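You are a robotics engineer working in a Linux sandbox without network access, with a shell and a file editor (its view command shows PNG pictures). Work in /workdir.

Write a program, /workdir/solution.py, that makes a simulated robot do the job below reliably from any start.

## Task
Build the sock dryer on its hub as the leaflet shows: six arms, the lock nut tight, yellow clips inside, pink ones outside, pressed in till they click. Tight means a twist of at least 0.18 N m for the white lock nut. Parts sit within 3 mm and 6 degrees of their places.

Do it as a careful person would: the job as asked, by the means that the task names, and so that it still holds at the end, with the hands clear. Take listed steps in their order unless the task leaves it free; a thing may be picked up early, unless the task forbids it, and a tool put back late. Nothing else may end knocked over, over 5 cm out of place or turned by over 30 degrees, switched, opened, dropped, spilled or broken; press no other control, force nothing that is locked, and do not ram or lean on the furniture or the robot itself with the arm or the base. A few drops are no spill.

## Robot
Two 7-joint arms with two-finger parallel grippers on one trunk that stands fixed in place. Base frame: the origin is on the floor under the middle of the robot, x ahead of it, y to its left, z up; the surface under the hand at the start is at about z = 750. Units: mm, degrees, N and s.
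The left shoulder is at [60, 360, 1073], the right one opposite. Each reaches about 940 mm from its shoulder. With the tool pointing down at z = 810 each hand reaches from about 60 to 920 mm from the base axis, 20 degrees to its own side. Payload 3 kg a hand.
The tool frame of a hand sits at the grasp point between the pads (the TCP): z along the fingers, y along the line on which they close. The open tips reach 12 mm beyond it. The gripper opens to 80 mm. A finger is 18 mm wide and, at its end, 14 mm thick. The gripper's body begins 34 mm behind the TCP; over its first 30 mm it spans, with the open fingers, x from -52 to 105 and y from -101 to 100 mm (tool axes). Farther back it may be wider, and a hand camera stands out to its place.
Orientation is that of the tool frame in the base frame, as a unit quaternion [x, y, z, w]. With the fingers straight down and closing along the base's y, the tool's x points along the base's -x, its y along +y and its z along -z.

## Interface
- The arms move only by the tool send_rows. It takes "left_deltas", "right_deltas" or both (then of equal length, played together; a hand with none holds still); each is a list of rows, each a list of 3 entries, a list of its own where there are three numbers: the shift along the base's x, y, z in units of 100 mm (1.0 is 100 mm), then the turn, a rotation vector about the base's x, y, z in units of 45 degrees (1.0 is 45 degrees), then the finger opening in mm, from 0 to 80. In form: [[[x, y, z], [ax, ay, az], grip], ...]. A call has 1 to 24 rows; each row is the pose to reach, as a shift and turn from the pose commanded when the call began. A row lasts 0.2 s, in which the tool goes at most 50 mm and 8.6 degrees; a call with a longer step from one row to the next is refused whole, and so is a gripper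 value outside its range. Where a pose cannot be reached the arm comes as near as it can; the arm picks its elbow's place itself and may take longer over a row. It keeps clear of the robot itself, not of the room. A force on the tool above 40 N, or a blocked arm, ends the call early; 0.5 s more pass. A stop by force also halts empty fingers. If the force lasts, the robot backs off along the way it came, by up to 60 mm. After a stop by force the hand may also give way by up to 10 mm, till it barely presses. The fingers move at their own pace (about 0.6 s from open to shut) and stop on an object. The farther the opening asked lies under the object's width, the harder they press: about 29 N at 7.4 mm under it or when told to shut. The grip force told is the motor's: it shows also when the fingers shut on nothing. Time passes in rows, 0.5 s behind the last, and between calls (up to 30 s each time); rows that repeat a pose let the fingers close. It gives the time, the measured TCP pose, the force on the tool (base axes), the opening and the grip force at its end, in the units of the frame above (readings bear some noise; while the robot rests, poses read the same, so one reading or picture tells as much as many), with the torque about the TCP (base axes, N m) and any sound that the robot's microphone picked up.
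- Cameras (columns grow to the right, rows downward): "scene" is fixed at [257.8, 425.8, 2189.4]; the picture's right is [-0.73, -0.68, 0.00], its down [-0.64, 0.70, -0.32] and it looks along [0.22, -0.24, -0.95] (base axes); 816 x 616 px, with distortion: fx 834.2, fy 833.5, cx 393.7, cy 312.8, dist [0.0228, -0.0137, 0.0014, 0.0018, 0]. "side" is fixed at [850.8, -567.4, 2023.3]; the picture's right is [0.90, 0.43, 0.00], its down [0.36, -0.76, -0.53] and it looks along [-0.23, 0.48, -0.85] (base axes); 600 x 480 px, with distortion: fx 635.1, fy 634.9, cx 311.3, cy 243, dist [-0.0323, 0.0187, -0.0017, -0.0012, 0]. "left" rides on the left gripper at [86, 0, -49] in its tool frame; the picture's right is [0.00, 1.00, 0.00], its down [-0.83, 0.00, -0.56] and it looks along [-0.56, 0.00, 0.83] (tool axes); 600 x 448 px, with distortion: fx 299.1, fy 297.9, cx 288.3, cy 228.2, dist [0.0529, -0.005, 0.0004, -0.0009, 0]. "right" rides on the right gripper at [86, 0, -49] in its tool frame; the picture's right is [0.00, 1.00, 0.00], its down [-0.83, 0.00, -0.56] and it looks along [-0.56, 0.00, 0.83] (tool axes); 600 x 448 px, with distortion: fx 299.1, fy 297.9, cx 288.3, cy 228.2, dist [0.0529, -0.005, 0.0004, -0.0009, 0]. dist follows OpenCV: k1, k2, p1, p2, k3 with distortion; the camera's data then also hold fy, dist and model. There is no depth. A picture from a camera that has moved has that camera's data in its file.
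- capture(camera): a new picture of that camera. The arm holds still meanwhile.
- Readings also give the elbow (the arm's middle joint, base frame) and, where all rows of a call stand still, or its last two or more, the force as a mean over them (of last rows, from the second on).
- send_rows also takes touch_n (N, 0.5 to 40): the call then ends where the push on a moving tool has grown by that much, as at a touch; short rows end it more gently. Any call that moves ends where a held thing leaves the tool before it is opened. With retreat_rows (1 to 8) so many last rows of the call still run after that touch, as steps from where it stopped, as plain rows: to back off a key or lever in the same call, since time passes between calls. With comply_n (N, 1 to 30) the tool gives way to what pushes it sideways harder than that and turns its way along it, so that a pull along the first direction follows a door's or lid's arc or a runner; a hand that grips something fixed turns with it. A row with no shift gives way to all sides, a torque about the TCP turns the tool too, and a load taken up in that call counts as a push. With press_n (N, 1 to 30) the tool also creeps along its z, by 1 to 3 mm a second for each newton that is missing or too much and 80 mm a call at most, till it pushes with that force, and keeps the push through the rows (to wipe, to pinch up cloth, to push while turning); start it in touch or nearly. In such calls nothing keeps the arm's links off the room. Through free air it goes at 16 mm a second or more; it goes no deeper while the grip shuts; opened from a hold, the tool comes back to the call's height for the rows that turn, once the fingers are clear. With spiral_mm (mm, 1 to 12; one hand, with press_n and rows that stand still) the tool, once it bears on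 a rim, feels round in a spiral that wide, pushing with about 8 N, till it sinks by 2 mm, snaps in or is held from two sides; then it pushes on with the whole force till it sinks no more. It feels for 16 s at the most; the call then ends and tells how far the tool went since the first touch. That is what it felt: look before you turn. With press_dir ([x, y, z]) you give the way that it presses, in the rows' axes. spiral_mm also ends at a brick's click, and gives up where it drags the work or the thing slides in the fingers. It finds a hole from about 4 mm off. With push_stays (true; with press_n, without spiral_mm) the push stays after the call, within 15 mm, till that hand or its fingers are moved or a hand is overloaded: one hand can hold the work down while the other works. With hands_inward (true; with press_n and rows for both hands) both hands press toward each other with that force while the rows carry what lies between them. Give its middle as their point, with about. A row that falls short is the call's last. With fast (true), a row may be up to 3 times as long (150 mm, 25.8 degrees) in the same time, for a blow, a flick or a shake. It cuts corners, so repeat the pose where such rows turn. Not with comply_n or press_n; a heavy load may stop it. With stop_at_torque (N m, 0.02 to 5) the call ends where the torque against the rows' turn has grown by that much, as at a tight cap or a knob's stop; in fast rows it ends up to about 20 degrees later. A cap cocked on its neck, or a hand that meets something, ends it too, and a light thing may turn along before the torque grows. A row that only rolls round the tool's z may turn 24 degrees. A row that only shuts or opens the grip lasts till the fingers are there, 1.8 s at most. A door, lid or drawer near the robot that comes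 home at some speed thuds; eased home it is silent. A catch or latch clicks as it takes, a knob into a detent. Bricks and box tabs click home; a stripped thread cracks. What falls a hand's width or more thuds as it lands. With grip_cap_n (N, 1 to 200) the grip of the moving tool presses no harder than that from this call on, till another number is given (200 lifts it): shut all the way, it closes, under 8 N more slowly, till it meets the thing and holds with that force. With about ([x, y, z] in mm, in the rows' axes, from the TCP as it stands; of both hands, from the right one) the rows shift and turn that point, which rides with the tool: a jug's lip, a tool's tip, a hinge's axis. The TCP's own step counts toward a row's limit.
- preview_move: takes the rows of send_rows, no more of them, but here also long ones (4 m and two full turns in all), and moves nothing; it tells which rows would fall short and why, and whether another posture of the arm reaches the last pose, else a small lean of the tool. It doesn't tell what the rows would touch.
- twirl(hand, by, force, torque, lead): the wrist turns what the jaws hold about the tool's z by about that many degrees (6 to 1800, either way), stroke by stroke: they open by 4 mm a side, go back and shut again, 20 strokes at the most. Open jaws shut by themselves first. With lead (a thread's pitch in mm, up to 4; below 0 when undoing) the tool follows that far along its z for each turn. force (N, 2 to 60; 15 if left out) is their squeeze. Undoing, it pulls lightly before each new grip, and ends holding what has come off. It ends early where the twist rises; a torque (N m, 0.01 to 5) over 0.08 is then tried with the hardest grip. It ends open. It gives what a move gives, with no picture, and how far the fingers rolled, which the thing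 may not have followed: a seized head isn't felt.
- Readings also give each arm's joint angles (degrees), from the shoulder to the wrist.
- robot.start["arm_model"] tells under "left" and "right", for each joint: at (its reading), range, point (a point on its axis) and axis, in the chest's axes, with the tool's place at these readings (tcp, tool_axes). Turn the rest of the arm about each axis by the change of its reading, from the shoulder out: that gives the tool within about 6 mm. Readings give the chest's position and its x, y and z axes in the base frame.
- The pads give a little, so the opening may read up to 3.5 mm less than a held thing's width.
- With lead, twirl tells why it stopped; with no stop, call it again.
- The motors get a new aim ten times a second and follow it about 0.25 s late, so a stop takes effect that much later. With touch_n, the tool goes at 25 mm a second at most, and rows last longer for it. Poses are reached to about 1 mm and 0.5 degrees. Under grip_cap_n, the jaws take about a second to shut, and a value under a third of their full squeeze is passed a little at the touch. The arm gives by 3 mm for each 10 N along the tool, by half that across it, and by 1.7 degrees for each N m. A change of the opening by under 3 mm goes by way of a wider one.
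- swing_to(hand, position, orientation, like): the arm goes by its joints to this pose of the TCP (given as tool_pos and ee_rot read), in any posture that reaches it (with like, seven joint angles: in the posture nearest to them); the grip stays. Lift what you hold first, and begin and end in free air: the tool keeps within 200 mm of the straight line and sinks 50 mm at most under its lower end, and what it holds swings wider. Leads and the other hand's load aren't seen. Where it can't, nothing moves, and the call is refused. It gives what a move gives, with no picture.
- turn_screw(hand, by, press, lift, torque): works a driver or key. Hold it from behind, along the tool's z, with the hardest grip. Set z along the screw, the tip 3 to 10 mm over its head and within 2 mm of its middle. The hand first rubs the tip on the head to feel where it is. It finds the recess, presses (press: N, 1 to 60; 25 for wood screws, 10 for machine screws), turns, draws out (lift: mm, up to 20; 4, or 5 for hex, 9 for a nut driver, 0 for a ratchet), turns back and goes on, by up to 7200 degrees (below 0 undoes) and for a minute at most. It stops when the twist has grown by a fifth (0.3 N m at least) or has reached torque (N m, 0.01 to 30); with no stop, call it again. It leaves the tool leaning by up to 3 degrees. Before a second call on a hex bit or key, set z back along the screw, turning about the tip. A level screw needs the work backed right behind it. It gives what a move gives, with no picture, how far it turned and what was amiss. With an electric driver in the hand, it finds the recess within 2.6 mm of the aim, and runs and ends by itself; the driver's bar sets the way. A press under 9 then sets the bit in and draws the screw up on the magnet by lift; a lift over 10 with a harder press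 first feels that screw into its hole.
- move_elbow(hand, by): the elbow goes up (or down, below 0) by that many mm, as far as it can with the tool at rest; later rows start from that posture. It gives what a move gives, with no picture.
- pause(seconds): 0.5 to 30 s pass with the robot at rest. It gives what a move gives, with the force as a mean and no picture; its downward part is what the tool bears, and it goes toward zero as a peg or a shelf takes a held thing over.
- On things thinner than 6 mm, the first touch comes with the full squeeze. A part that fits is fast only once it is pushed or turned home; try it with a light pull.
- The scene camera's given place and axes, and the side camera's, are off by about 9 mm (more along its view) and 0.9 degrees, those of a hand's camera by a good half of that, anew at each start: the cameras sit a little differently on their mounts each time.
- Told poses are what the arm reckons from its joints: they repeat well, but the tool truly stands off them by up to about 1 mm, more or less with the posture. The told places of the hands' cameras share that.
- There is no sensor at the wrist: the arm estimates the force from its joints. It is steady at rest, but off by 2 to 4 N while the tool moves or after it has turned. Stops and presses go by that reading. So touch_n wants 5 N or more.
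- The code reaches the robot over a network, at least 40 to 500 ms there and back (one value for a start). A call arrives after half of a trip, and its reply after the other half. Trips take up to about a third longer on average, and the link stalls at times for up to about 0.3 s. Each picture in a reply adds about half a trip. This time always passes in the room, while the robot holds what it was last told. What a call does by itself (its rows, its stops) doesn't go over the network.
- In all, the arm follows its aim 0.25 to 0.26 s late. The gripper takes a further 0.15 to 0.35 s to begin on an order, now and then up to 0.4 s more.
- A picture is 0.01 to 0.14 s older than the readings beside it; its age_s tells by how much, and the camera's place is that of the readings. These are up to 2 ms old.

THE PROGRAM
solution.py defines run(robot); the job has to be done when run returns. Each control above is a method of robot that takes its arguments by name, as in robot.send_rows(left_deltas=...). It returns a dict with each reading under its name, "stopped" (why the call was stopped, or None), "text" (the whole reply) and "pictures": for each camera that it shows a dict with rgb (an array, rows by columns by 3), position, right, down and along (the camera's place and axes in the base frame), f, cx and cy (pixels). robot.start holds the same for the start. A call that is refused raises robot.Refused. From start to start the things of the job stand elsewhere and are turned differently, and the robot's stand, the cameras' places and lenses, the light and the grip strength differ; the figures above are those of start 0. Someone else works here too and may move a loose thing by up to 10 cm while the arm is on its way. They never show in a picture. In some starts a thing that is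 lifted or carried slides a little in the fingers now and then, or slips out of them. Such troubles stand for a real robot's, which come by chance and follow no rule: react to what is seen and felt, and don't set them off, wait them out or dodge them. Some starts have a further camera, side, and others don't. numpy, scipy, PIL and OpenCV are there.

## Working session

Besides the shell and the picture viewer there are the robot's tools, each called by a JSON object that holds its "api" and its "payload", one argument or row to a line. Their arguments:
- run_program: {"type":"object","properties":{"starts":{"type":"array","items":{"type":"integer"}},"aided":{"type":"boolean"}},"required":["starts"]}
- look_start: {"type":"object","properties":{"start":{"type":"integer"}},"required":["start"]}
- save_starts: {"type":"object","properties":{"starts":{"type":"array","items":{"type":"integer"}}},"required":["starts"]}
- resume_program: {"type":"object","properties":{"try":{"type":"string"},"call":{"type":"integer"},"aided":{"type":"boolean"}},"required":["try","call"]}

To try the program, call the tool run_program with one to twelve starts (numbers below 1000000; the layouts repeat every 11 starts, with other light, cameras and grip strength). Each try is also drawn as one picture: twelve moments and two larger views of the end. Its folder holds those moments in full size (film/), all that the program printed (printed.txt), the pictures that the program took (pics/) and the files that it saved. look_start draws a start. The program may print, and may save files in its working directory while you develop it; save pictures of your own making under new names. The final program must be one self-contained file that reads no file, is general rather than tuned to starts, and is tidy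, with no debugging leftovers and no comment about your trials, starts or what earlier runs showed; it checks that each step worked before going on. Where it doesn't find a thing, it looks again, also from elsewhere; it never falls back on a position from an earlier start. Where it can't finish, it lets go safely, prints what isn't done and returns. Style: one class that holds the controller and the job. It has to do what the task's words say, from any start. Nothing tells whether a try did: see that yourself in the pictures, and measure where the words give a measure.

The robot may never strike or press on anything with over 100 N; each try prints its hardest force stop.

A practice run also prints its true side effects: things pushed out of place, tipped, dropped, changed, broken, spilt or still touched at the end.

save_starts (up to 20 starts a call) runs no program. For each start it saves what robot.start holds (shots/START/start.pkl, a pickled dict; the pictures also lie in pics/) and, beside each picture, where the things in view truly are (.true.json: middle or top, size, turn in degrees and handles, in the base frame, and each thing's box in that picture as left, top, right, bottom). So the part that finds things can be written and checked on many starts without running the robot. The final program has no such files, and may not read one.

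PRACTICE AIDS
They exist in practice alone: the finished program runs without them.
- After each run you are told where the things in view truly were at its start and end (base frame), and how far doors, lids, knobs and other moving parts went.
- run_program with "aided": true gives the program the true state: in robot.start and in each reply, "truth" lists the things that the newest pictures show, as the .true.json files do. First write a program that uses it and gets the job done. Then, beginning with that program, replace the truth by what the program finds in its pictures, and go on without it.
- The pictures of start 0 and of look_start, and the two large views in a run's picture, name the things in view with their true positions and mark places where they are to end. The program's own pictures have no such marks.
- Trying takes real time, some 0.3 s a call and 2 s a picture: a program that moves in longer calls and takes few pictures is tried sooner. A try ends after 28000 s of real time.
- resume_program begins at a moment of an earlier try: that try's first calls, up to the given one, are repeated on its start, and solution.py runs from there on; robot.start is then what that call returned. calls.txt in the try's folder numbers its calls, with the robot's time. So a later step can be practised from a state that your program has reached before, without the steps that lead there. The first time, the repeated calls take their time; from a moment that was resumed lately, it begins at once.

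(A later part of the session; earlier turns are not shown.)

```bash
cd /workdir && sed -n 1,420p src/e_job.py | grep -v '#DEV'
```

```text
# ---------------------------------------------------------------- the controller and the job

class SockDryerJob:
    """Drives the two hands, keeps track of the parts and builds the dryer.

    A step that does not work out raises RuntimeError; the job then frees the hands and plans anew."""

    def __init__(self, robot):
        self.robot, self.reading, self.heard = robot, robot.start, ""
        self.jig = self.hub = self.leaflet = None
        self.hands, self.parts, self.leads, self.mishaps = [], [], [], []
        self.rack_holes, self.bare_spots = [], []
        self.seats, self.stage, self.corrections = make_seats(), KINDS["arm"], 0
        self.surveyed = self.tight = False
        for name, side in HANDS.items():
            hand = SimpleNamespace(name=name, chain=make_chain(robot.start, name), grip=80.0, load=None, casts=[],
                                   rest=shift(270, 460 * side, FREE_Z + 160) @ DOWN, parked=False, idle=np.zeros(3),
                                   offset=np.zeros(3), bias=np.zeros(3), mount=np.eye(4), calibrated=False, stuck=False)
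            hand.aim = self.tool(hand)
            hand.camera = inverse(hand.aim) @ make_shot(robot.start["pictures"][name]).told
            self.hands.append(hand)

    # ------------------------------------------------------------ moving

    def call(self, control, **arguments):
        try:
            self.reading = getattr(self.robot, control)(**arguments)
        except self.robot.Refused as refusal:
            raise RuntimeError(f"{control} was refused: {refusal}") from refusal
        self.heard += str(self.reading.get("heard", ""))

    def tool(self, hand):
        pose = shift(*self.reading[hand.name + "_tool_pos"] + hand.offset)
        pose[:3, :3] = Rotation.from_quat(self.reading[hand.name + "_ee_rot"]).as_matrix()
        return pose

    def force(self, hand):
        return np.array(self.reading[hand.name + "_ft_force"])

    def opening(self, hand):
        return self.reading[hand.name + "_opening"]

    def joints(self, hand):
        return np.array(self.reading[hand.name + "_joint angles"])

    def move(self, hand, *steps, pace=45.0, **options):
        """Plays steps, each a pose to go straight to or an opening. Tells whether it got to the end."""
        rows, pose, grip = [], hand.aim, hand.grip
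        for step in steps:
            if np.ndim(step):
                rows += [(between(pose, step, share), grip) for share in shares(*gap(pose, step), pace)]
                pose = step
            else:
                grip = float(step)
                rows.append((pose, grip))
        for first in range(0, len(rows), 24):
            deltas = [[((pose - hand.aim)[:3, 3] / 100).tolist(),
                       (to_vector(pose @ inverse(hand.aim))[3:] / 45).tolist(), grip]
                      for pose, grip in rows[first:first + 24]]
            self.call("send_rows", **{hand.name + "_deltas": deltas}, **options)
            hand.aim, hand.grip = rows[first:first + 24][-1]
            if self.reading["stopped"] or "out of reach" in self.reading["text"]:
                self.take_stock(hand)
                return False
        return True

    def set_fingers(self, hand, opening):
        """Opens or shuts the fingers, which may begin late, and waits for them."""
        for _ in range(4):
            squeezing = self.reading[hand.name + "_finger_force"] > 15
            if abs(self.opening(hand) - opening) > 2 and not (squeezing and opening == 0):
                self.move(hand, opening)

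    def take_stock(self, hand):
        """Takes the hand as it now stands for the start of the next rows."""
        hand.aim = self.tool(hand)
        squeezing = self.reading[hand.name + "_finger_force"] > 5
        hand.grip = 0.0 if squeezing else float(np.clip(self.opening(hand), 0, 80))

    def travel(self, hand, target, grip=None):
        """Goes to a pose by the lowest way that is clear, the other hand out of the way unless it holds a part."""
        if target is not hand.rest:
            self.park(*(other for other in self.hands if other is not hand and not other.load))
        nearby = np.all(np.array(gap(hand.aim, target)) < (60, 30))
        if self.tangled(hand) and not nearby:
            self.untangle(hand)
        hand.parked, hand.grip = False, hand.grip if grip is None else float(grip)
        goal = self.joints(hand) if nearby else postures(hand.chain, [target], 0)[0][0]
        cloud, width = self.obstacles(), max(hand.grip, self.opening(hand))
        for height in np.arange(min(hand.aim[2, 3], target[2, 3], FREE_Z), FREE_Z + 20, 15):
            start, end = (shift(z=max(height - pose[2, 3], 0)) @ pose for pose in (hand.aim, target))
            path = route(hand.chain, start, end, self.joints(hand), goal)
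            if self.leaflet is None or all(self.room(pose, width, cloud, hand.load) > 16 for pose in path):
                break
        path = [hand.aim] + path[int(height <= hand.aim[2, 3]):] + [target]
        arrived = self.move(hand, *path[1:])
        self.check_load(hand)
        if not arrived and max(gap(hand.aim, target)) > 3:
            reason = self.reading["stopped"] or "out of reach"
            self.mishaps.append((hand.name, target))
            passed = path[:max(1, np.argmin([sum(gap(hand.aim, pose)) for pose in path]))]
            self.move(hand, *passed[:-4:-1])
            hand.stuck = reason == "out of reach"
            raise RuntimeError(f"the {hand.name} hand did not get through: {reason}")
        self.raise_elbow(hand)

    def tangled(self, hand):
        """Whether the arm has got stuck, or its elbow or wrist has flipped out of the posture that plans take."""
        joints = self.joints(hand)
        return hand.stuck or abs(joints[2]) > 100 or abs(joints[4]) > 150 or joints[5] < 0

    def untangle(self, hand):
        """Goes straight up, and from there by the joints to the rest pose."""
        self.move(hand, within_reach(hand.chain, shift(z=max(FREE_Z + 60 - hand.aim[2, 3], 0)) @ hand.aim))
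        hand.stuck = False
        if hand.aim[2, 3] > FREE_Z - 40:
            with suppress(RuntimeError):
                self.call("swing_to", hand=hand.name, position=(hand.rest[:3, 3] - hand.offset).tolist(),
                          orientation=Rotation.from_matrix(hand.rest[:3, :3]).as_quat().tolist(),
                          like=postures(hand.chain, [hand.rest], 0)[0][0].tolist())
            self.take_stock(hand)

    def raise_elbow(self, hand):
        """Undoes the sideways drift of the elbow, which the plans take to be up."""
        joints = np.vstack([postures(hand.chain, [hand.aim], 0)[0], self.joints(hand)])
        best, elbow = forward(hand.chain, joints)[2][:, 3]
        if np.linalg.norm(best - elbow) > 120 and best[2] > elbow[2] + 30 and not self.tangled(hand):
            self.call("move_elbow", hand=hand.name, by=float(best[2] - elbow[2]))

    def park(self, *hands):
        for hand in hands:
            if not hand.parked:
                self.travel(hand, hand.rest)
                if self.tangled(hand):
                    self.untangle(hand)
                hand.parked = True

    def check_load(self, hand):
        """Notices from the fingers that what they held is gone."""
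        part = hand.load
        if part and self.opening(hand) < part.grasp.site.width - 8:
            hand.load = None
            self.forget(part, (part.pose + hand.aim)[:3, 3] / 2, hand.aim[:3, 3])
            raise RuntimeError(f"the {part.kind.name} slipped out of the {hand.name} hand")

    # ------------------------------------------------------------ keeping clear

    def obstacles(self, *but):
        """Points all over the stand, the leaflet, the parts and the tops of the racks."""
        clouds, left_out = [np.zeros((1, 3))], {id(part) for part in but}
        if self.leaflet is not None:
            clouds += [apply(self.jig, JIG.cloud), apply(self.jig, LEGS.cloud), apply(self.leaflet, LEAFLET.cloud)]
        parts = [part for part in self.parts if id(part) not in left_out and part.hold is None]
        clouds += [apply(part.pose, part.kind.shape.cloud) for part in parts]
        holes = self.rack_holes + [part.pose for part in parts if racked(part)]
        return np.vstack(clouds + [apply(pose, patch(20, 0, 8)) for pose in holes])

    def headroom(self, points):
        """How far each point lies off the bench, the stand's top and the leaflet."""
        x, y, z = np.moveaxis(apply(inverse(self.jig), points), -1, 0)
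        out, faces = np.hypot(x, y) - JIG_RADIUS, LEAFLET.planes[0]
        leaflet = (apply(inverse(self.leaflet), points) @ faces[:, :3].T + faces[:, 3]).max(-1)
        return np.min([z + JIG_HEIGHT, np.max([out, z, -JIG_THICKNESS - z], 0), leaflet - 5], 0)

    def room(self, pose, opening, cloud, load=None):
        """How near the hand at this pose, or its load, comes to anything; 30 stands for far."""
        least = 30.0
        bodies = [(pose, hand_boxes(opening))] + ([(pose @ load.hold, load.kind.shape.boxes)] if load else [])
        for frame, boxes in bodies:
            local = (cloud - frame[:3, 3]) @ frame[:3, :3]
            near = np.all((local > boxes.min((0, 1)) - 20) & (local < boxes.max((0, 1)) + 20), 1)
            over = self.headroom(apply(frame, box_points(boxes))).min(1)
            if frame is pose:
                over[:6] += 8  # fingertips are meant to come close to what a part lies on
            least = min(least, box_distance(local[near], boxes), over.min())
        return least

    def failures(self, hand, poses):
        """How often the hand has failed at each of these poses, or at the stop before it.

        A failure of either hand with only the fingers placed alike counts a little less."""
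        counts, stages = np.zeros(len(poses)), np.array([poses, poses @ APPROACH])
        for name, pose in self.mishaps:
            unlike = np.abs(stages - pose) * [1, 1, 1, 0.01]
            fingers = (unlike[0, :, :, 3].max(1) < 0.06) & (np.abs(poses[:, :3, 1] @ pose[:3, 1]) > 0.97)
            counts += np.maximum((name == hand.name) * (unlike.max((2, 3)).min(0) < 0.15), 0.75 * fingers)
        return counts

    def effort(self, hand, poses, ways, openings, cloud, spare=1.0):
        """What it costs to come in to each pose along its way (infinite if it cannot be done), and the joints."""
        joints, reached = postures(hand.chain, poses, spare)
        centres = limb_centres(hand.chain, joints)
        limbs = np.minimum(cKDTree(cloud).query(centres, distance_upper_bound=100)[0], self.headroom(centres)).min(1)
        other = self.hands[hand is self.hands[0]]
        ends = np.concatenate([centres[:, :1], np.array(poses)[:, None, :3, 3]], 1)
        apart = np.min([np.linalg.norm((ends - point)[..., :2], axis=2).min(1)
                        for point in (other.rest[:3, 3], other.chain.points[0])], 0)
        costs = (0.4 * np.maximum(65 - joints[:, 3], 0) + 0.3 * np.maximum(np.abs(joints[:, 4]) - 50, 0)
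                 + 0.3 * np.maximum(np.abs(joints[:, 6] + 35) - 100, 0) + np.maximum(LIMB_RADIUS + 15 - limbs, 0)
                 + 0.2 * np.maximum(400 - apart, 0))
        costs[~reached | (limbs < LIMB_RADIUS) | (apart < 310)] = np.inf
        failures = self.failures(hand, np.array(poses))
        costs += np.where(failures < 3, 45 * failures, np.inf)
        for k in np.flatnonzero(np.isfinite(costs)):
            offsets = list(np.linspace(np.zeros(3), ways[k], 1 + int(np.linalg.norm(ways[k]) / 12)))
            offsets += [ways[k] + (0, 0, up) for up in (18, 36, 54) if poses[k][2, 3] + up < self.jig[2, 3] + 20]
            room = 30.0
            while offsets and room >= 2 * spare:
                room = min(room, self.room(shift(*offsets.pop(0)) @ poses[k], openings[k], cloud))
            costs[k] += 4 * max(8 - room, 0) if room >= 2 * spare else np.inf
        return costs, joints

    # ------------------------------------------------------------ looking

    def snap(self, hand):
        """A picture from the hand at rest in free air; its camera's pose also tells the tool's best."""
        shot = make_shot(self.robot.capture(camera=hand.name)["pictures"][hand.name])
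        self.place_shot(hand, shot)
        on_wood = False
        if hand.calibrated:
            hand.aim = shot.tool
            shot.stand, shot.leaflet = shadow(shot, STAND, self.jig), shadow(shot, LEAFLET, self.leaflet)
            on_wood = cv2.erode(shot.stand, np.ones((9, 9), np.uint8)) > 0
        hand.casts.append(colour_cast(shot))
        add_masks(shot, [np.median(each[np.isfinite(each)]) if np.isfinite(each).any() else 0.0
                         for each in np.transpose(hand.casts)], on_wood)
        fingers = SimpleNamespace(solids=box_points(hand_boxes(self.opening(hand) + 4)[:6]))
        shot.hidden = shot.fingers = silhouette(shot, fingers, shot.tool, 2 if hand.calibrated else 25)
        return shot

    @staticmethod
    def place_shot(hand, shot):
        told = shift(*hand.offset - hand.bias) @ shot.told
        shot.pose, shot.tool = told @ hand.mount, told @ inverse(hand.camera)

    def views(self, hand, point, distance, pitches=(-20, 0, 15), rolls=(0,)):
        """Costs, joints and tool poses of the views of a point that the hand can take, the best first."""
        ahead = shift(*-apply(hand.camera, (0, 0, distance)))
        leans = list(product(range(0, 360, 30), pitches, rolls))
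        poses = [shift(*point) @ turn("z", yaw) @ DOWN @ turn("y", pitch) @ turn("x", roll) @ ahead
                 for yaw, pitch, roll in leans]
        cloud = self.obstacles()
        costs, joints = self.effort(hand, poses, np.zeros((len(poses), 3)), [80] * len(poses), cloud)
        costs += 0.1 * np.abs(joints - self.joints(hand))[:, 6] + 0.3 * np.abs(leans)[:, 1:].sum(1) + 10 * hand.parked
        return [(costs[k], joints[k], poses[k]) for k in np.argsort(costs)
                if np.isfinite(costs[k]) and self.room(poses[k], 80, cloud) > 20]

    # ------------------------------------------------------------ finding the hub

    def find_jig(self):
        """Looks from high up at the likeliest places of the round stand till one shows the hub."""
        shots = []
        for picture in self.robot.start["pictures"].values():
            shot = make_shot(picture)
            add_masks(shot, np.nan_to_num(colour_cast(shot)))
            shots.append(shot)
        places = stand_places(shots) + list(box((650, 450), (0, 250, -250), [TABLE_Z + JIG_HEIGHT]))
        for place in places:
            hand = self.hands[int(place[1] > 0)]
            for _ in range(2):
                facing = turn("z", bearing(place - hand.chain.points[0]) / 2)
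                pose = shift(*place[:2], FREE_Z) @ facing @ shift(-70) @ DOWN
                self.travel(hand, within_reach(hand.chain, pose), 80)
                shot = self.snap(hand)
                nearer = stand_places([shot])
                jig = find_hub(shot, nearer[0] if nearer else place, 60)
                if jig is not None:
                    self.jig = shift(*jig[:2, 3], TABLE_Z + JIG_HEIGHT) @ turn("z", bearing(jig[:, 0]))
                    shot.pose = self.jig @ inverse(jig) @ shot.pose
                    self.leaflet = find_leaflet([shot, shot] + shots, self.jig)
                    return hand
                if not nearer:
                    break
                place = nearer[0]
        raise RuntimeError("the hub was not found")

    def calibrate(self, hand):
        """Views the hub from several sides to find both it and how the camera truly sits on the hand."""
        views = [view for view in self.views(hand, apply(self.jig, (0, 0, 10)), 195, (-22, 0, 20), (-18, 0, 18))
                 if abs(view[1][6] + 30) < 105]
        chosen = views[:1]
        while 0 < len(chosen) < 4:
            chosen.append(max(views, key=lambda view: min(
                gap(view[2], other[2])[1] + 2 * angle_between(view[2][:3, 2], other[2][:3, 2]) for other in chosen)))
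        shots, tools, found = [], [], []
        for _, _, pose in sorted(chosen, key=lambda view: view[1][6]):
            self.travel(hand, pose, 80)
            shot = self.snap(hand)
            jig = find_hub(shot, self.jig[:3, 3], 25)
            if jig is not None:
                jig = jig @ turn("z", 60 * round((bearing(self.jig[:, 0]) - bearing(jig[:, 0])) / 60))
                shots.append(shot)
                tools.append(self.tool(hand))
                found.append(match_edges(shot, JIG, jig, 2))
        if len(shots) < 3:
            raise RuntimeError(f"the {hand.name} camera does not see the hub well")
        hand.camera, hand.bias = told_mount(tools, [shot.told for shot in shots])
        hand.mount, jig = true_mount(found, shift(*-hand.bias), self.jig)
        if not any(other.calibrated for other in self.hands):
            self.jig = self.hub = shift(z=self.jig[2, 3] - jig[2, 3]) @ jig
        hand.offset, hand.calibrated = (self.jig - jig)[:3, 3], True
        for shot in shots:
            self.place_shot(hand, shot)
        return shots

    # ------------------------------------------------------------ finding the parts

    def loose(self, kind=None):
        return [part for part in self.parts
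                if part.seat is None and part.hold is None and (kind is None or part.kind is kind)]

    def missing(self, kind):
        return kind.count - sum(part.kind is kind for part in self.parts)

    def add(self, kind, pose, seen_from, astray=False):
        """Lists a part. One that turns up after the survey is doubted till it has been examined."""
        self.parts.append(SimpleNamespace(kind=kind, pose=pose, seat=None, hold=None, seen_from=seen_from,
                                          astray=astray, doubted=self.surveyed and not astray))

    def forget(self, part, *places):
        """Takes a part off the list and notes where to look for it."""
        self.parts = [other for other in self.parts if other is not part]
        if part.seat:
            part.seat.part = None
        self.leads += [np.r_[place[:2], self.floor(place)] for place in (*places, apply(part.pose, part.kind.middle))]

    def floor(self, point):
        on_stand = np.linalg.norm(point[:2] - self.jig[:2, 3]) < JIG_RADIUS and point[2] > self.jig[2, 3] - 5
        return TABLE_Z + JIG_HEIGHT * on_stand

    def cover(self, shot, shape, pose, but=None):
        """Marks in a picture what stands in front of a shape at this pose."""
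        eye, points = shot.pose[:3, 3], apply(pose, shape.cloud)
        shot.hidden = shot.fingers | (shot.stand if points[:, 2].mean() < self.jig[2, 3] else 0)
        things = [(part.kind.shape, part.pose) for part in self.parts if part is not but]
        for other, place in things + ([] if shape is HUB else [(HUB, self.hub)]):
            if np.linalg.norm(np.cross(place[:3, 3] - eye, unit(points - eye)), axis=1).min() < 70:
                local = apply(inverse(place), eye), apply(inverse(place), points)
                depths = [entry(faces, *local) for faces in other.planes]
                front = [corners for corners, depth in zip(other.solids, depths)
                         if (depth < 0.99).sum() > 0.5 * np.isfinite(depth).sum()]
                if front:
                    shot.hidden = shot.hidden | silhouette(shot, SimpleNamespace(solids=front), place, 2)

    def notice(self, shot, target=None):
        """Brings the list of loose parts in line with a picture; the target has to pass a stricter check."""
        eye = shot.pose[:3, 3]
        for part in sorted(self.loose(), key=lambda part: np.linalg.norm(part.pose[:3, 3] - eye)):
            kind, middle = part.kind, apply(part.pose, part.kind.middle)
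            distance = np.linalg.norm(middle - eye)
            grazing = angle_between(eye - middle, (0, 0, 1)) > 70 and part is not target
            if distance > SIGHT or grazing or angle_between(middle - eye, shot.pose[:3, 2]) > 50:
                continue
            self.cover(shot, kind.shape, part.pose, part)
            in_view, coloured, _ = coverage(shot, kind.shape, part.pose, kind.colour)
            nearer = part is target or distance < 1.15 * part.seen_from
            if in_view < 0.6 or (coloured > 0.75 and not nearer):
                continue
            guesses = [part.pose] if part.astray else [part.pose @ turn("z", yaw) for yaw in kind.yaws]
            pose, score = max(refit([shot], kind, guesses, FLAT), refit([shot], kind, [part.pose], FLAT, coarse=()),
                              key=lambda found: found[1])
            strict = part is target and not (part.astray and coloured > 0.85)
            if score > 0.5:
                part.pose, part.seen_from = pose, distance
            elif strict or coloured < 0.4 or (nearer and score < 0.35 and not part.astray):
                self.forget(part)
        for kind in KINDS.values():
            if self.missing(kind):
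                self.discover(shot, kind)

    def unexplained(self, shot, kind, but=None):
        """The pixels in a kind's colour that no known thing accounts for."""
        known = shot.fingers | (shot.leaflet > shot.stand)
        if kind.colour == "white":
            known |= silhouette(shot, HUB, self.hub, 3)
        for part in self.parts:
            if part.kind is kind and part is not but:
                known |= silhouette(shot, kind.shape, part.pose, 3)
        return (shot.masks[kind.colour] > known).astype(np.uint8)

    def discover(self, shot, kind):
        """Adds the parts of a kind that the picture shows upright on the bench or in a rack."""
        unexplained = self.unexplained(shot, kind)

        def fresh(pose, share):
            middle = apply(pose, kind.middle)
            if (angle_between(shot.pose[:3, 3] - middle, (0, 0, 1)) > 62
                    or cv2.mean(unexplained, silhouette(shot, kind.shape, pose))[0] < 0.6 * share
                    or any(np.linalg.norm(apply(part.pose, part.kind.middle) - middle) < 14 for part in self.parts)):
                return False
            self.cover(shot, kind.shape, pose)
            return self.missing(kind) and coverage(shot, kind.shape, pose, kind.colour)[0] > share

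        def accept(pose):
            if fresh(pose, 0.65):
                distance = np.linalg.norm(pose[:3, 3] - shot.pose[:3, 3])
                self.add(kind, pose, distance)
                unexplained[silhouette(shot, kind.shape, pose, 1) > 0] = 0

        doubtful = []
        shot.hidden = shot.fingers | shot.stand | shot.leaflet
        for guesses in list(guess_poses(shot, kind, unexplained & (1 - shot.hidden))):
            if fresh(guesses[0], 0.5):
                pose, score = refit([shot], kind, guesses, FLAT)
                if score > 0.7:
                    accept(pose)
                elif score > 0.58:
                    doubtful.append((pose, score))
        for pose, _ in sorted(doubtful, key=lambda find: -find[1]):
            accept(pose)

    def sightings(self, shot, kind):
```

```bash
cd /workdir && sed -n 420,800p src/e_job.py | grep -v '#DEV'
```

```text
    def sightings(self, shot, kind):
        """Places on the bench or the stand where an unexplained patch has the colour and size of a part."""
        mask = cv2.morphologyEx(self.unexplained(shot, kind), cv2.MORPH_OPEN, np.ones((4, 4), np.uint8))
        _, labels, stats, centres = cv2.connectedComponentsWithStats(mask)
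        for label in 1 + np.argsort(-stats[1:, 4]):
            floor = TABLE_Z + JIG_HEIGHT * (shot.stand[labels == label].mean() > 0.5)
            point = ground(shot, [centres[label]], floor + 12)[0]
            distance = np.linalg.norm(point - shot.pose[:3, 3])
            if distance < SIGHT and 130 < stats[label, 4] * (distance / shot.focal[0]) ** 2 < 7000:
                near, far = (cv2.dilate(np.uint8(labels == label), np.ones((size, size), np.uint8)) for size in (9, 21))
                if cv2.mean(shot.masks["mat"] + shot.masks["wood"], far - near)[0] > 0.35:
                    yield point

    def examine(self, kind, point, known=None):
        """Views a spot from three sides. Returns the pose of the part there, however it lies, or None."""
        shots, evidence = [], []
        while len(shots) < 3 and (shot := self.look(point, (190, 260), shots)):
            for seat in self.seats:
                if seat.kind is KINDS["arm"] and seat.part and np.linalg.norm(seat.part.pose[:3, 3] - point) < 90:
                    self.see_mounted(shot, seat)
            self.cover(shot, kind.shape, shift(*point) @ kind.lies[1] @ shift(*np.negative(kind.middle)), known)
            ruled_out = (shot.masks[kind.colour] + shot.hidden == 0).astype(np.float32)
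            signs = cv2.dilate(self.unexplained(shot, kind, known) - ruled_out, np.ones((5, 5), np.uint8))
            evidence.append(cv2.GaussianBlur(signs, (0, 0), 3))
            shots.append(shot)
        if len(shots) < 2:
            return None

        def judge(guess):
            for each in shots:
                self.cover(each, kind.shape, guess, known)
            fitted, merit = refit(shots, kind, [guess], LOOSE, coarse=(20, 12, 8, 4))
            points = apply(fitted, kind.shape.cloud)
            sunk = points[:, 2].min() < self.floor(np.r_[points.mean(0)[:2], points[:, 2].max()]) - 4
            return fitted, 0.0 if sunk else merit

        guesses = [*guess_lies(shots, evidence, kind, point)] + ([known.pose] if known else [])
        fits = []
        for _ in range(3):
            fits += [judge(guess) for guess in guesses]
            pose, score = max(fits, key=lambda found: found[1])
            guesses = look_alikes(kind, pose)
        return pose if score > 0.5 else None

    def look(self, point, distances=(340,), earlier=()):
        """A picture of a point from a side not yet tried, with nothing large in the way; or None."""
        out = point[:2] - self.jig[:2, 3]
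        by_stand = point - np.r_[unit(out) * max(np.linalg.norm(out) - JIG_RADIUS - 8, 0), -8]

        def drawback(hand, pose):
            eye = (pose @ hand.camera)[:3, 3]
            screens = [blocked(shape, apply(inverse(frame), eye), apply(inverse(frame), [end]), reach)[0]
                       for shape, frame, end, reach in ((STAND, self.jig, point if earlier else by_stand, 1.0),
                                                        (LEAFLET, self.leaflet, point, 0.8))]
            alike = [max(55 - angle_between(eye - point, shot.pose[:3, 3] - point), 0) for shot in earlier]
            return 300 * sum(screens) + 2 * sum(alike) + 0.3 * np.linalg.norm(eye - point)

        views = [(cost + drawback(hand, pose), hand, pose) for hand, distance in product(self.hands, distances)
                 if hand.calibrated for cost, _, pose in self.views(hand, point, distance)]
        if not views:
            return None
        _, hand, pose = min(views, key=lambda view: view[0])
        self.mishaps.append((hand.name, pose))
        self.travel(hand, pose, 80)
        return self.snap(hand)

    def around(self, radius, angles):
        return [self.jig[:3, 3] + apply(turn("z", angle), (radius, 0, -JIG_HEIGHT)) for angle in angles]

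    def search(self):
        """Looks about till every part is known: where one was lost, then all round the stand."""
        places = self.leads + self.around(270, (-155, -110, -65, -20, 20, 65, 110, 155)) + [self.jig[:3, 3]]
        places += self.around(470, (125, 95, 65, -65, -95, -125)) * self.surveyed
        visited, examined = [], []
        for place in places:
            if not any(self.missing(kind) for kind in KINDS.values()):
                break
            if any(np.linalg.norm(place - other) < 80 for other in visited) or not (shot := self.look(place)):
                continue
            visited.append(place)
            self.notice(shot)
            for kind in KINDS.values():
                for point in self.sightings(shot, kind) if self.surveyed else ():
                    if self.missing(kind) and all(np.linalg.norm(point - other) > 35 for other in examined):
                        examined.append(point)
                        if (pose := self.examine(kind, point)) is not None:
                            self.add(kind, pose, 0, astray=True)
        self.leads = []

    # ------------------------------------------------------------ planning

    def way_out(self, part, grasp, others):
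        """Shifts that take a gripped part off its support, out from under the stand's edge and up; or None."""
        kind, held = part.kind, grasp.pose @ grasp.hold
        others = others[others[:, 2] > support(part) + 2]
        if grasp.twist and box_distance(apply(inverse(held), others), kind.shape.boxes) < (-3 if part.astray else 2):
            return None
        rise = np.array([0, 0, 4.0 + PEG_LENGTH * (support(part) > TABLE_Z + 5)])
        points = (apply(held, kind.shape.cloud) - self.jig[:3, 3]) * [1, 1, 0]

        def under(offset):
            return (held[2, 3] < self.jig[2, 3] - JIG_THICKNESS
                    and np.linalg.norm((points + offset)[:, :2], axis=1).min() < JIG_RADIUS + 6)

        if not under(rise) and not under(grasp.way):
            return [rise, grasp.way]
        load = SimpleNamespace(kind=kind, hold=grasp.hold)
        for angle in (0, 25, -25, 50, -50, 75, -75):
            steps = np.outer(np.arange(5, 160, 5), apply(turn("z", angle), unit(points.mean(0))))
            aside = next((step for step in steps if not under(step) and not under(step + grasp.way)), None)
            if aside is not None and all(
                    self.room(shift(*offset) @ grasp.pose, grasp.site.width, others, carried) > 0.5 for offset, carried
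                    in ((rise + aside / 2, None), (rise + aside, load), (grasp.way + aside, None))):
                return [rise, rise + aside, grasp.way + aside]
        return None

    def picks(self, part, choice, seating=True):
        """The grasps of a part that a hand can make, each with its hand and cost, the cheapest first."""
        options = [grasp for grasp in grasps(part.kind, part.pose, support(part), choice)
                   if grasp.seats or not seating]
        others = self.obstacles(part)
        cloud, picks = np.vstack([others, apply(part.pose, part.kind.shape.cloud)]), []
        for hand in self.hands if options else []:
            poses, ways, openings = zip(*[(each.pose, each.way, each.opening) for each in options])
            for cost, angles, grasp in zip(*self.effort(hand, poses, ways, openings, cloud, choice.spare), options):
                out = self.way_out(part, grasp, others) if np.isfinite(cost) else None
                if out:
                    picks.append(SimpleNamespace(hand=hand, part=part, grasp=grasp, wrist=angles[6], out=out,
                                                 cost=cost + grasp.cost + 8 * hand.parked + 20 * (len(out) - 2)))
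        return sorted(picks, key=lambda pick: pick.cost)

    def carries(self, picks, goals, spare=1.0):
        """Every way to bring a part from one of its picks to one of the goals, the cheapest first."""
        plans, cloud = [], self.obstacles(*(pick.part for pick in picks))
        for hand in self.hands:
            options, index, poses, openings, spots = [], {}, [], [], []
            for pick, goal in product([pick for pick in picks if pick.hand is hand], goals):
                for yaw in goal.kind.alike:
                    pose = goal.pose @ turn("z", yaw) @ inverse(pick.grasp.hold)
                    if pose[2, 2] < -0.6:
                        number = index.setdefault(tuple((pose * [25, 25, 25, 0.5]).round().ravel()), len(poses))
                        options.append((pick, goal, yaw, number))
                        if number == len(poses):
                            poses.append(pose)
                            openings.append(pick.grasp.site.width + 12)
                            spots.append(goal.pose[:3, 3])
            if poses:
                ways = np.tile([0, 0, 30.0], (len(poses), 1))
                costs, joints = self.effort(hand, poses, ways, openings, cloud, spare)
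                eyes = (shift(z=goals[0].kind.hover) @ poses @ hand.camera)[:, :3, 3]
                sight = cKDTree(cloud).query(np.linspace(spots, eyes, 24)[8:], distance_upper_bound=9)[0].min(0)
                costs += 25 * (sight < 5)
                plans += [SimpleNamespace(pick=pick, goal=goal, yaw=yaw, effort=costs[number] + pick.grasp.cost,
                                          cost=pick.cost + costs[number] + goal.cost
                                          + 0.03 * abs(joints[number, 6] - pick.wrist))
                          for pick, goal, yaw, number in options if np.isfinite(costs[number])]
        return sorted(plans, key=lambda plan: plan.cost)

    def rests(self, kind, seats):
        """Free places where a part can be set down, to be gripped anew and mounted from there."""
        if kind.stands:
            poses = self.rack_holes
        else:
            poses = [self.jig @ turn("z", angle) @ shift(120) @ turn("z", yaw)
                     for angle, yaw in product(range(30, 360, 60), kind.yaws)]
        others = np.vstack([apply(part.pose, part.kind.shape.cloud) for part in self.parts])
        for pose in poses:
            if box_distance(apply(inverse(pose), others), kind.shape.boxes) > 6:
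                onward = self.carries(self.picks(SimpleNamespace(kind=kind, pose=pose), PLAIN), seats)
                if onward:
                    yield SimpleNamespace(kind=kind, pose=pose, final=False, cost=onward[0].cost + DETOUR)

    def plan(self, kind, parts, choice=USUAL):
        """Which of these parts to move next: straight to a seat, the hardest seat first, or else to a rest."""
        seats, table = self.open_seats(kind), []
        for part in parts:
            direct = self.carries(self.picks(part, PLAIN), seats)
            if not direct or direct[0].cost > DETOUR / 2:
                direct = self.carries(self.picks(part, choice)[:40], seats, choice.spare) or direct
            table.append([next((plan for plan in direct if plan.goal is seat), None) for seat in seats])
        pairs = zip(*linear_sum_assignment([[plan.cost if plan else 400 for plan in row] for row in table]))
        plans = [table[row][column] for row, column in pairs if table[row][column]]
        easy = [plan for plan in plans if plan.cost < 1.5 * DETOUR]
        if easy:
            return min(easy, key=lambda plan: plan.cost - 2 * plan.effort)
        rests = list(self.rests(kind, seats))
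        for part in parts:
            plans += self.carries(self.picks(part, choice, seating=False)[:30], rests, choice.spare)[:1]
        if plans:
            return min(plans, key=lambda plan: plan.cost)
        return None

    def meetings(self, giver):
        """The picks by which the other hand can take over a load, each with the part's pose at the meeting."""
        part, taker, cloud = giver.load, self.hands[giver is self.hands[0]], self.obstacles()
        leans = np.array([MEETING @ turn("z", yaw) @ turn("x", roll) @ turn("y", pitch)
                          for yaw, roll, pitch in product((-25, 0, 25), (-20, 0, 20), range(0, 360, 20))])
        options = takeovers(part.kind, part.hold, part.grasp.site.width)
        for grasp in sorted(options, key=lambda grasp: grasp.cost)[:10]:
            tools = inverse(part.hold), grasp.pose
            facing, across = np.eye(4), HANDS[giver.name] * unit((tools[1] - tools[0])[:3, 2])
            facing[:3, :3] = np.linalg.svd([across])[2][[1, 1, 2]]
            facing[:2, :3] = np.cross(across, facing[2, :3]), across
            poses, costs = leans @ facing @ shift(*-grasp.pose[:3, 3]), grasp.cost + 2 * DETOUR
            for hand, tool in zip((giver, taker), poses @ np.array(tools)[:, None]):
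                effort, joints = self.effort(hand, tool, np.zeros((len(tool), 3)), [50] * len(tool), cloud)
                costs = costs + effort + 40 * (1 + tool[:, 2, 2]) ** 2
            best = np.argmin(costs)
            if np.isfinite(costs[best]):
                yield SimpleNamespace(hand=taker, part=part, grasp=grasp, wrist=joints[best, 6], cost=costs[best],
                                      meeting=poses[best])

    def shoves(self, part, blind):
        """Pushes that bring a part to where it can be gripped or, if blind, just a little toward the open.

        Each is a cost, a hand, the first and the last tool pose, and the outcome."""
        kind, before = part.kind, part.pose
        others, cloud = self.obstacles(part), self.obstacles()

        def drawback(after):
            if blind:
                spot = apply(after, kind.middle)
                offsets = np.vstack([self.jig[:3, 3], others[others[:, 2] > support(part) + 2]]) - spot
                distances = np.linalg.norm(offsets[:, :2], axis=1)
                return 100 * (self.floor(spot) < support(part) - 40) - distances[0] - distances.min()
            if box_distance(apply(inverse(after), others), kind.shape.boxes) < 5:
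                return np.inf
            part.pose = after
            onward = self.picks(part, USUAL, seating=False)
            part.pose = before
            return onward[0].cost if onward else np.inf

        for touch, direction in (pokes if blind else pushes)(kind, before, support(part)):
            tools = pushing(touch, direction)
            starts, ways, shut = shift(*-6 * direction) @ tools, -40 * tools[:, :3, 2], np.zeros(len(tools))
            firsts = [self.effort(hand, starts, ways, shut, cloud, TIGHT.spare)[0] for hand in self.hands]
            for length in ((36,) if blind else (30, 60, 100)) if np.isfinite(firsts).any() else ():
                after, ends = pushed(kind, before, touch, length * direction), shift(*length * direction) @ tools
                cost = drawback(after) + length / 3
                for hand, first in zip(self.hands, firsts):
                    for k in np.argsort(first)[:min(np.isfinite(first + cost).sum(), 25)]:
                        paths = [ways[k], -length * direction]
                        last = self.effort(hand, [ends[k]] * 2, paths, shut, others, TIGHT.spare)[0].max()
                        yield first[k] + last + cost, hand, starts[k], ends[k], after

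    def seat_pose(self, seat):
        pose = (seat.base.part.pose if seat.base else self.hub) @ seat.local
        return swung(pose, -NUT_DRAG) if seat.kind is KINDS["arm"] else pose

    def open_seats(self, kind):
        seats = [seat for seat in self.seats if seat.kind is kind and not seat.part]
        for seat in seats:
            seat.pose = self.seat_pose(seat)
        return seats

    # ------------------------------------------------------------ watching the work

    def see_hub(self, shot):
        """Follows the hub, which has some play in its stand."""
        self.cover(shot, HUB, self.hub)
        in_view = coverage(shot, HUB, self.hub, "white")[0]
        pose, agreement = max((fit([shot], HUB, self.hub @ turn("z", yaw), self.hub, SNUG) for yaw in (-1, 0, 1)),
                              key=lambda found: found[1])
        if in_view > 0.2 and agreement > 0.65 and max(gap(pose, self.jig)) < 3.5:
            self.hub = pose

    def see_mounted(self, shot, seat):
        """Follows a mounted arm with its clips, or a mounted clip; notices if it is gone."""
        part, kind = seat.part, seat.kind
        self.cover(shot, kind.shape, part.pose, part)
        if seat.base:
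            pose, score = refit([shot], kind, [part.pose], SNUG, coarse=(5,))
        else:
            guesses = [swung(self.hub @ seat.local, angle) for angle in (0, -2, 2)] + [part.pose]
            pose, score = refit([shot], kind, guesses, SNUG, guesses[0] @ shift(PIN_RADIUS - ARM_RADIUS), coarse=())
        in_view, coloured, _ = coverage(shot, kind.shape, pose, kind.colour)
        clamped = self.tight and not seat.base
        if in_view > 0.6 and coloured < (0.15 if seat.base else 0.4) and not clamped:
            self.forget(part)
            raise RuntimeError(f"the {kind.name} does not sit in its place")
        if in_view > 0.15 and score > 0.5:
            for other in self.seats:
                if other.base is seat and other.part:
                    other.part.pose = pose @ inverse(part.pose) @ other.part.pose
            part.pose = pose

    def see_nut(self, shot, nut):
        """Finds how high the nut is on the stud. Tells whether it is seen there."""
        self.cover(shot, NUT, nut.pose, nut)
        guesses = [self.hub @ shift(z=z) for z in np.arange(ARM_TOP, STUD_TOP + 1, 1.5)]
        pose, agreement = max((fit([shot], NUT, guess, guess, (0.5, 0.5, 3, 1, 1, 0.01)) for guess in guesses),
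                              key=lambda found: found[1])
        if agreement > 0.5:
            nut.pose = pose
        return agreement > 0.5

    def see_loose(self, hand, part, planned):
        """Checks a loose part from close by; returns a tool pose planned for it, moved along with it."""
        kind, before = part.kind, part.pose
        self.notice(self.snap(hand), part)
        part.pose = min((part.pose @ turn("z", yaw) for yaw in kind.alike), key=lambda pose: gap(pose, before)[1])
        if kind is KINDS["nut"]:
            part.pose[:3, :3] = before[:3, :3]
        pose = part.pose @ inverse(before) @ planned
        if not any(other is part for other in self.parts) or np.any(np.array(gap(pose, planned)) > (6, 10)):
            raise RuntimeError(f"the {kind.name} is not where it was seen")
        return pose

    def see_load(self, hand, shot):
        """Finds how the part truly sits between the fingers."""
        part, frame = hand.load, shot.tool @ PAD
        kind, held = part.kind, inverse(PAD) @ part.hold
        self.cover(shot, kind.shape, frame @ held, part)
        spread = (2, 0.3, 2, 0.3, 4, 8 if part.grasp.site.play else 0.3)
        slides = [shift(z=-6), shift(z=6), shift(-6), shift(6), turn("y", -10), turn("y", 10)]
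        slides += [shift(*-drop * frame[2, :3] * [1, 0, 1]) for drop in (0.6 * SLIDE, SLIDE)]
        slides += [turn("z", angle) for angle in (-12, 12) if part.grasp.site.play]

        def judge(pose, coarse=()):
            pose, score = refit([shot], kind, [pose], spread, frame, coarse)
            return score - coverage(shot, kind.shape, pose, kind.colour)[2], score, pose

        merit, score, pose = judge(frame @ held)
        if score < 0.8:
            rough = max((judge(frame @ slide @ held, (16, 8, 4)) for slide in slides), key=lambda found: found[0])[2]
            foot = shift(*(rough - frame)[:3, 3]) @ frame
            polished = [judge(foot @ turn("y", angle) @ inverse(foot) @ rough) for angle in (-4, 0, 4)]
            merit, score, pose = max([(merit + 0.04, score, pose)] + polished, key=lambda found: found[0])
        if score > 0.45:
            part.hold = inverse(shot.tool) @ pose
        part.pose = shot.tool @ part.hold

    def see_goal(self, shot, goal):
        """Where the picture shows a goal: a seat moves with the hub or the arm that it is on."""
        if not goal.final:
            return goal.pose
        if goal.base:
            self.see_mounted(shot, goal.base)
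        else:
            self.see_hub(shot)
        return self.seat_pose(goal)

    def inspect(self):
        """Looks the work over from above, and notices any part that has left its seat."""
        views = [(cost, hand, pose) for hand in self.hands
                 for cost, _, pose in self.views(hand, apply(self.jig, (0, 0, ARM_TOP)), 290, (20, 30))]
        if not views:
            raise RuntimeError("the work cannot be seen from above")
        _, hand, pose = min(views, key=lambda view: view[0])
        self.travel(hand, pose, 80)
        shot = self.snap(hand)
        self.see_hub(shot)
        self.hub = self.hub @ turn("z", slot_yaw(shot, self.hub @ shift(z=ARM_TOP), (34, 36, 38, 40)))
        for seat in self.seats:
            if seat.part and seat.kind is not KINDS["nut"]:
                self.see_mounted(shot, seat)

    def strays(self, hub):
        """The arms' seats, and how far the outer hole of each arm stands aside of its place on a hub at this pose."""
        seats = [seat for seat in self.seats if seat.kind is KINDS["arm"]]
        return seats, np.array([apply(inverse(hub @ seat.local) @ seat.part.pose, (HOLE_AT["pink"], 0, 0))[1]
                                for seat in seats])

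    def crooked(self):
        """The seats whose arms have swung aside on their pins, the worst first."""
        seats, strays = self.strays(self.hub)
        return [seats[k] for k in np.argsort(-np.abs(strays)) if abs(strays[k]) > STRAY]

    # ------------------------------------------------------------ handling the parts

    def grip(self, hand, grasp, pose, touch=9):
        """Comes in by touch to the pose of a grasp and shuts the fingers."""
```

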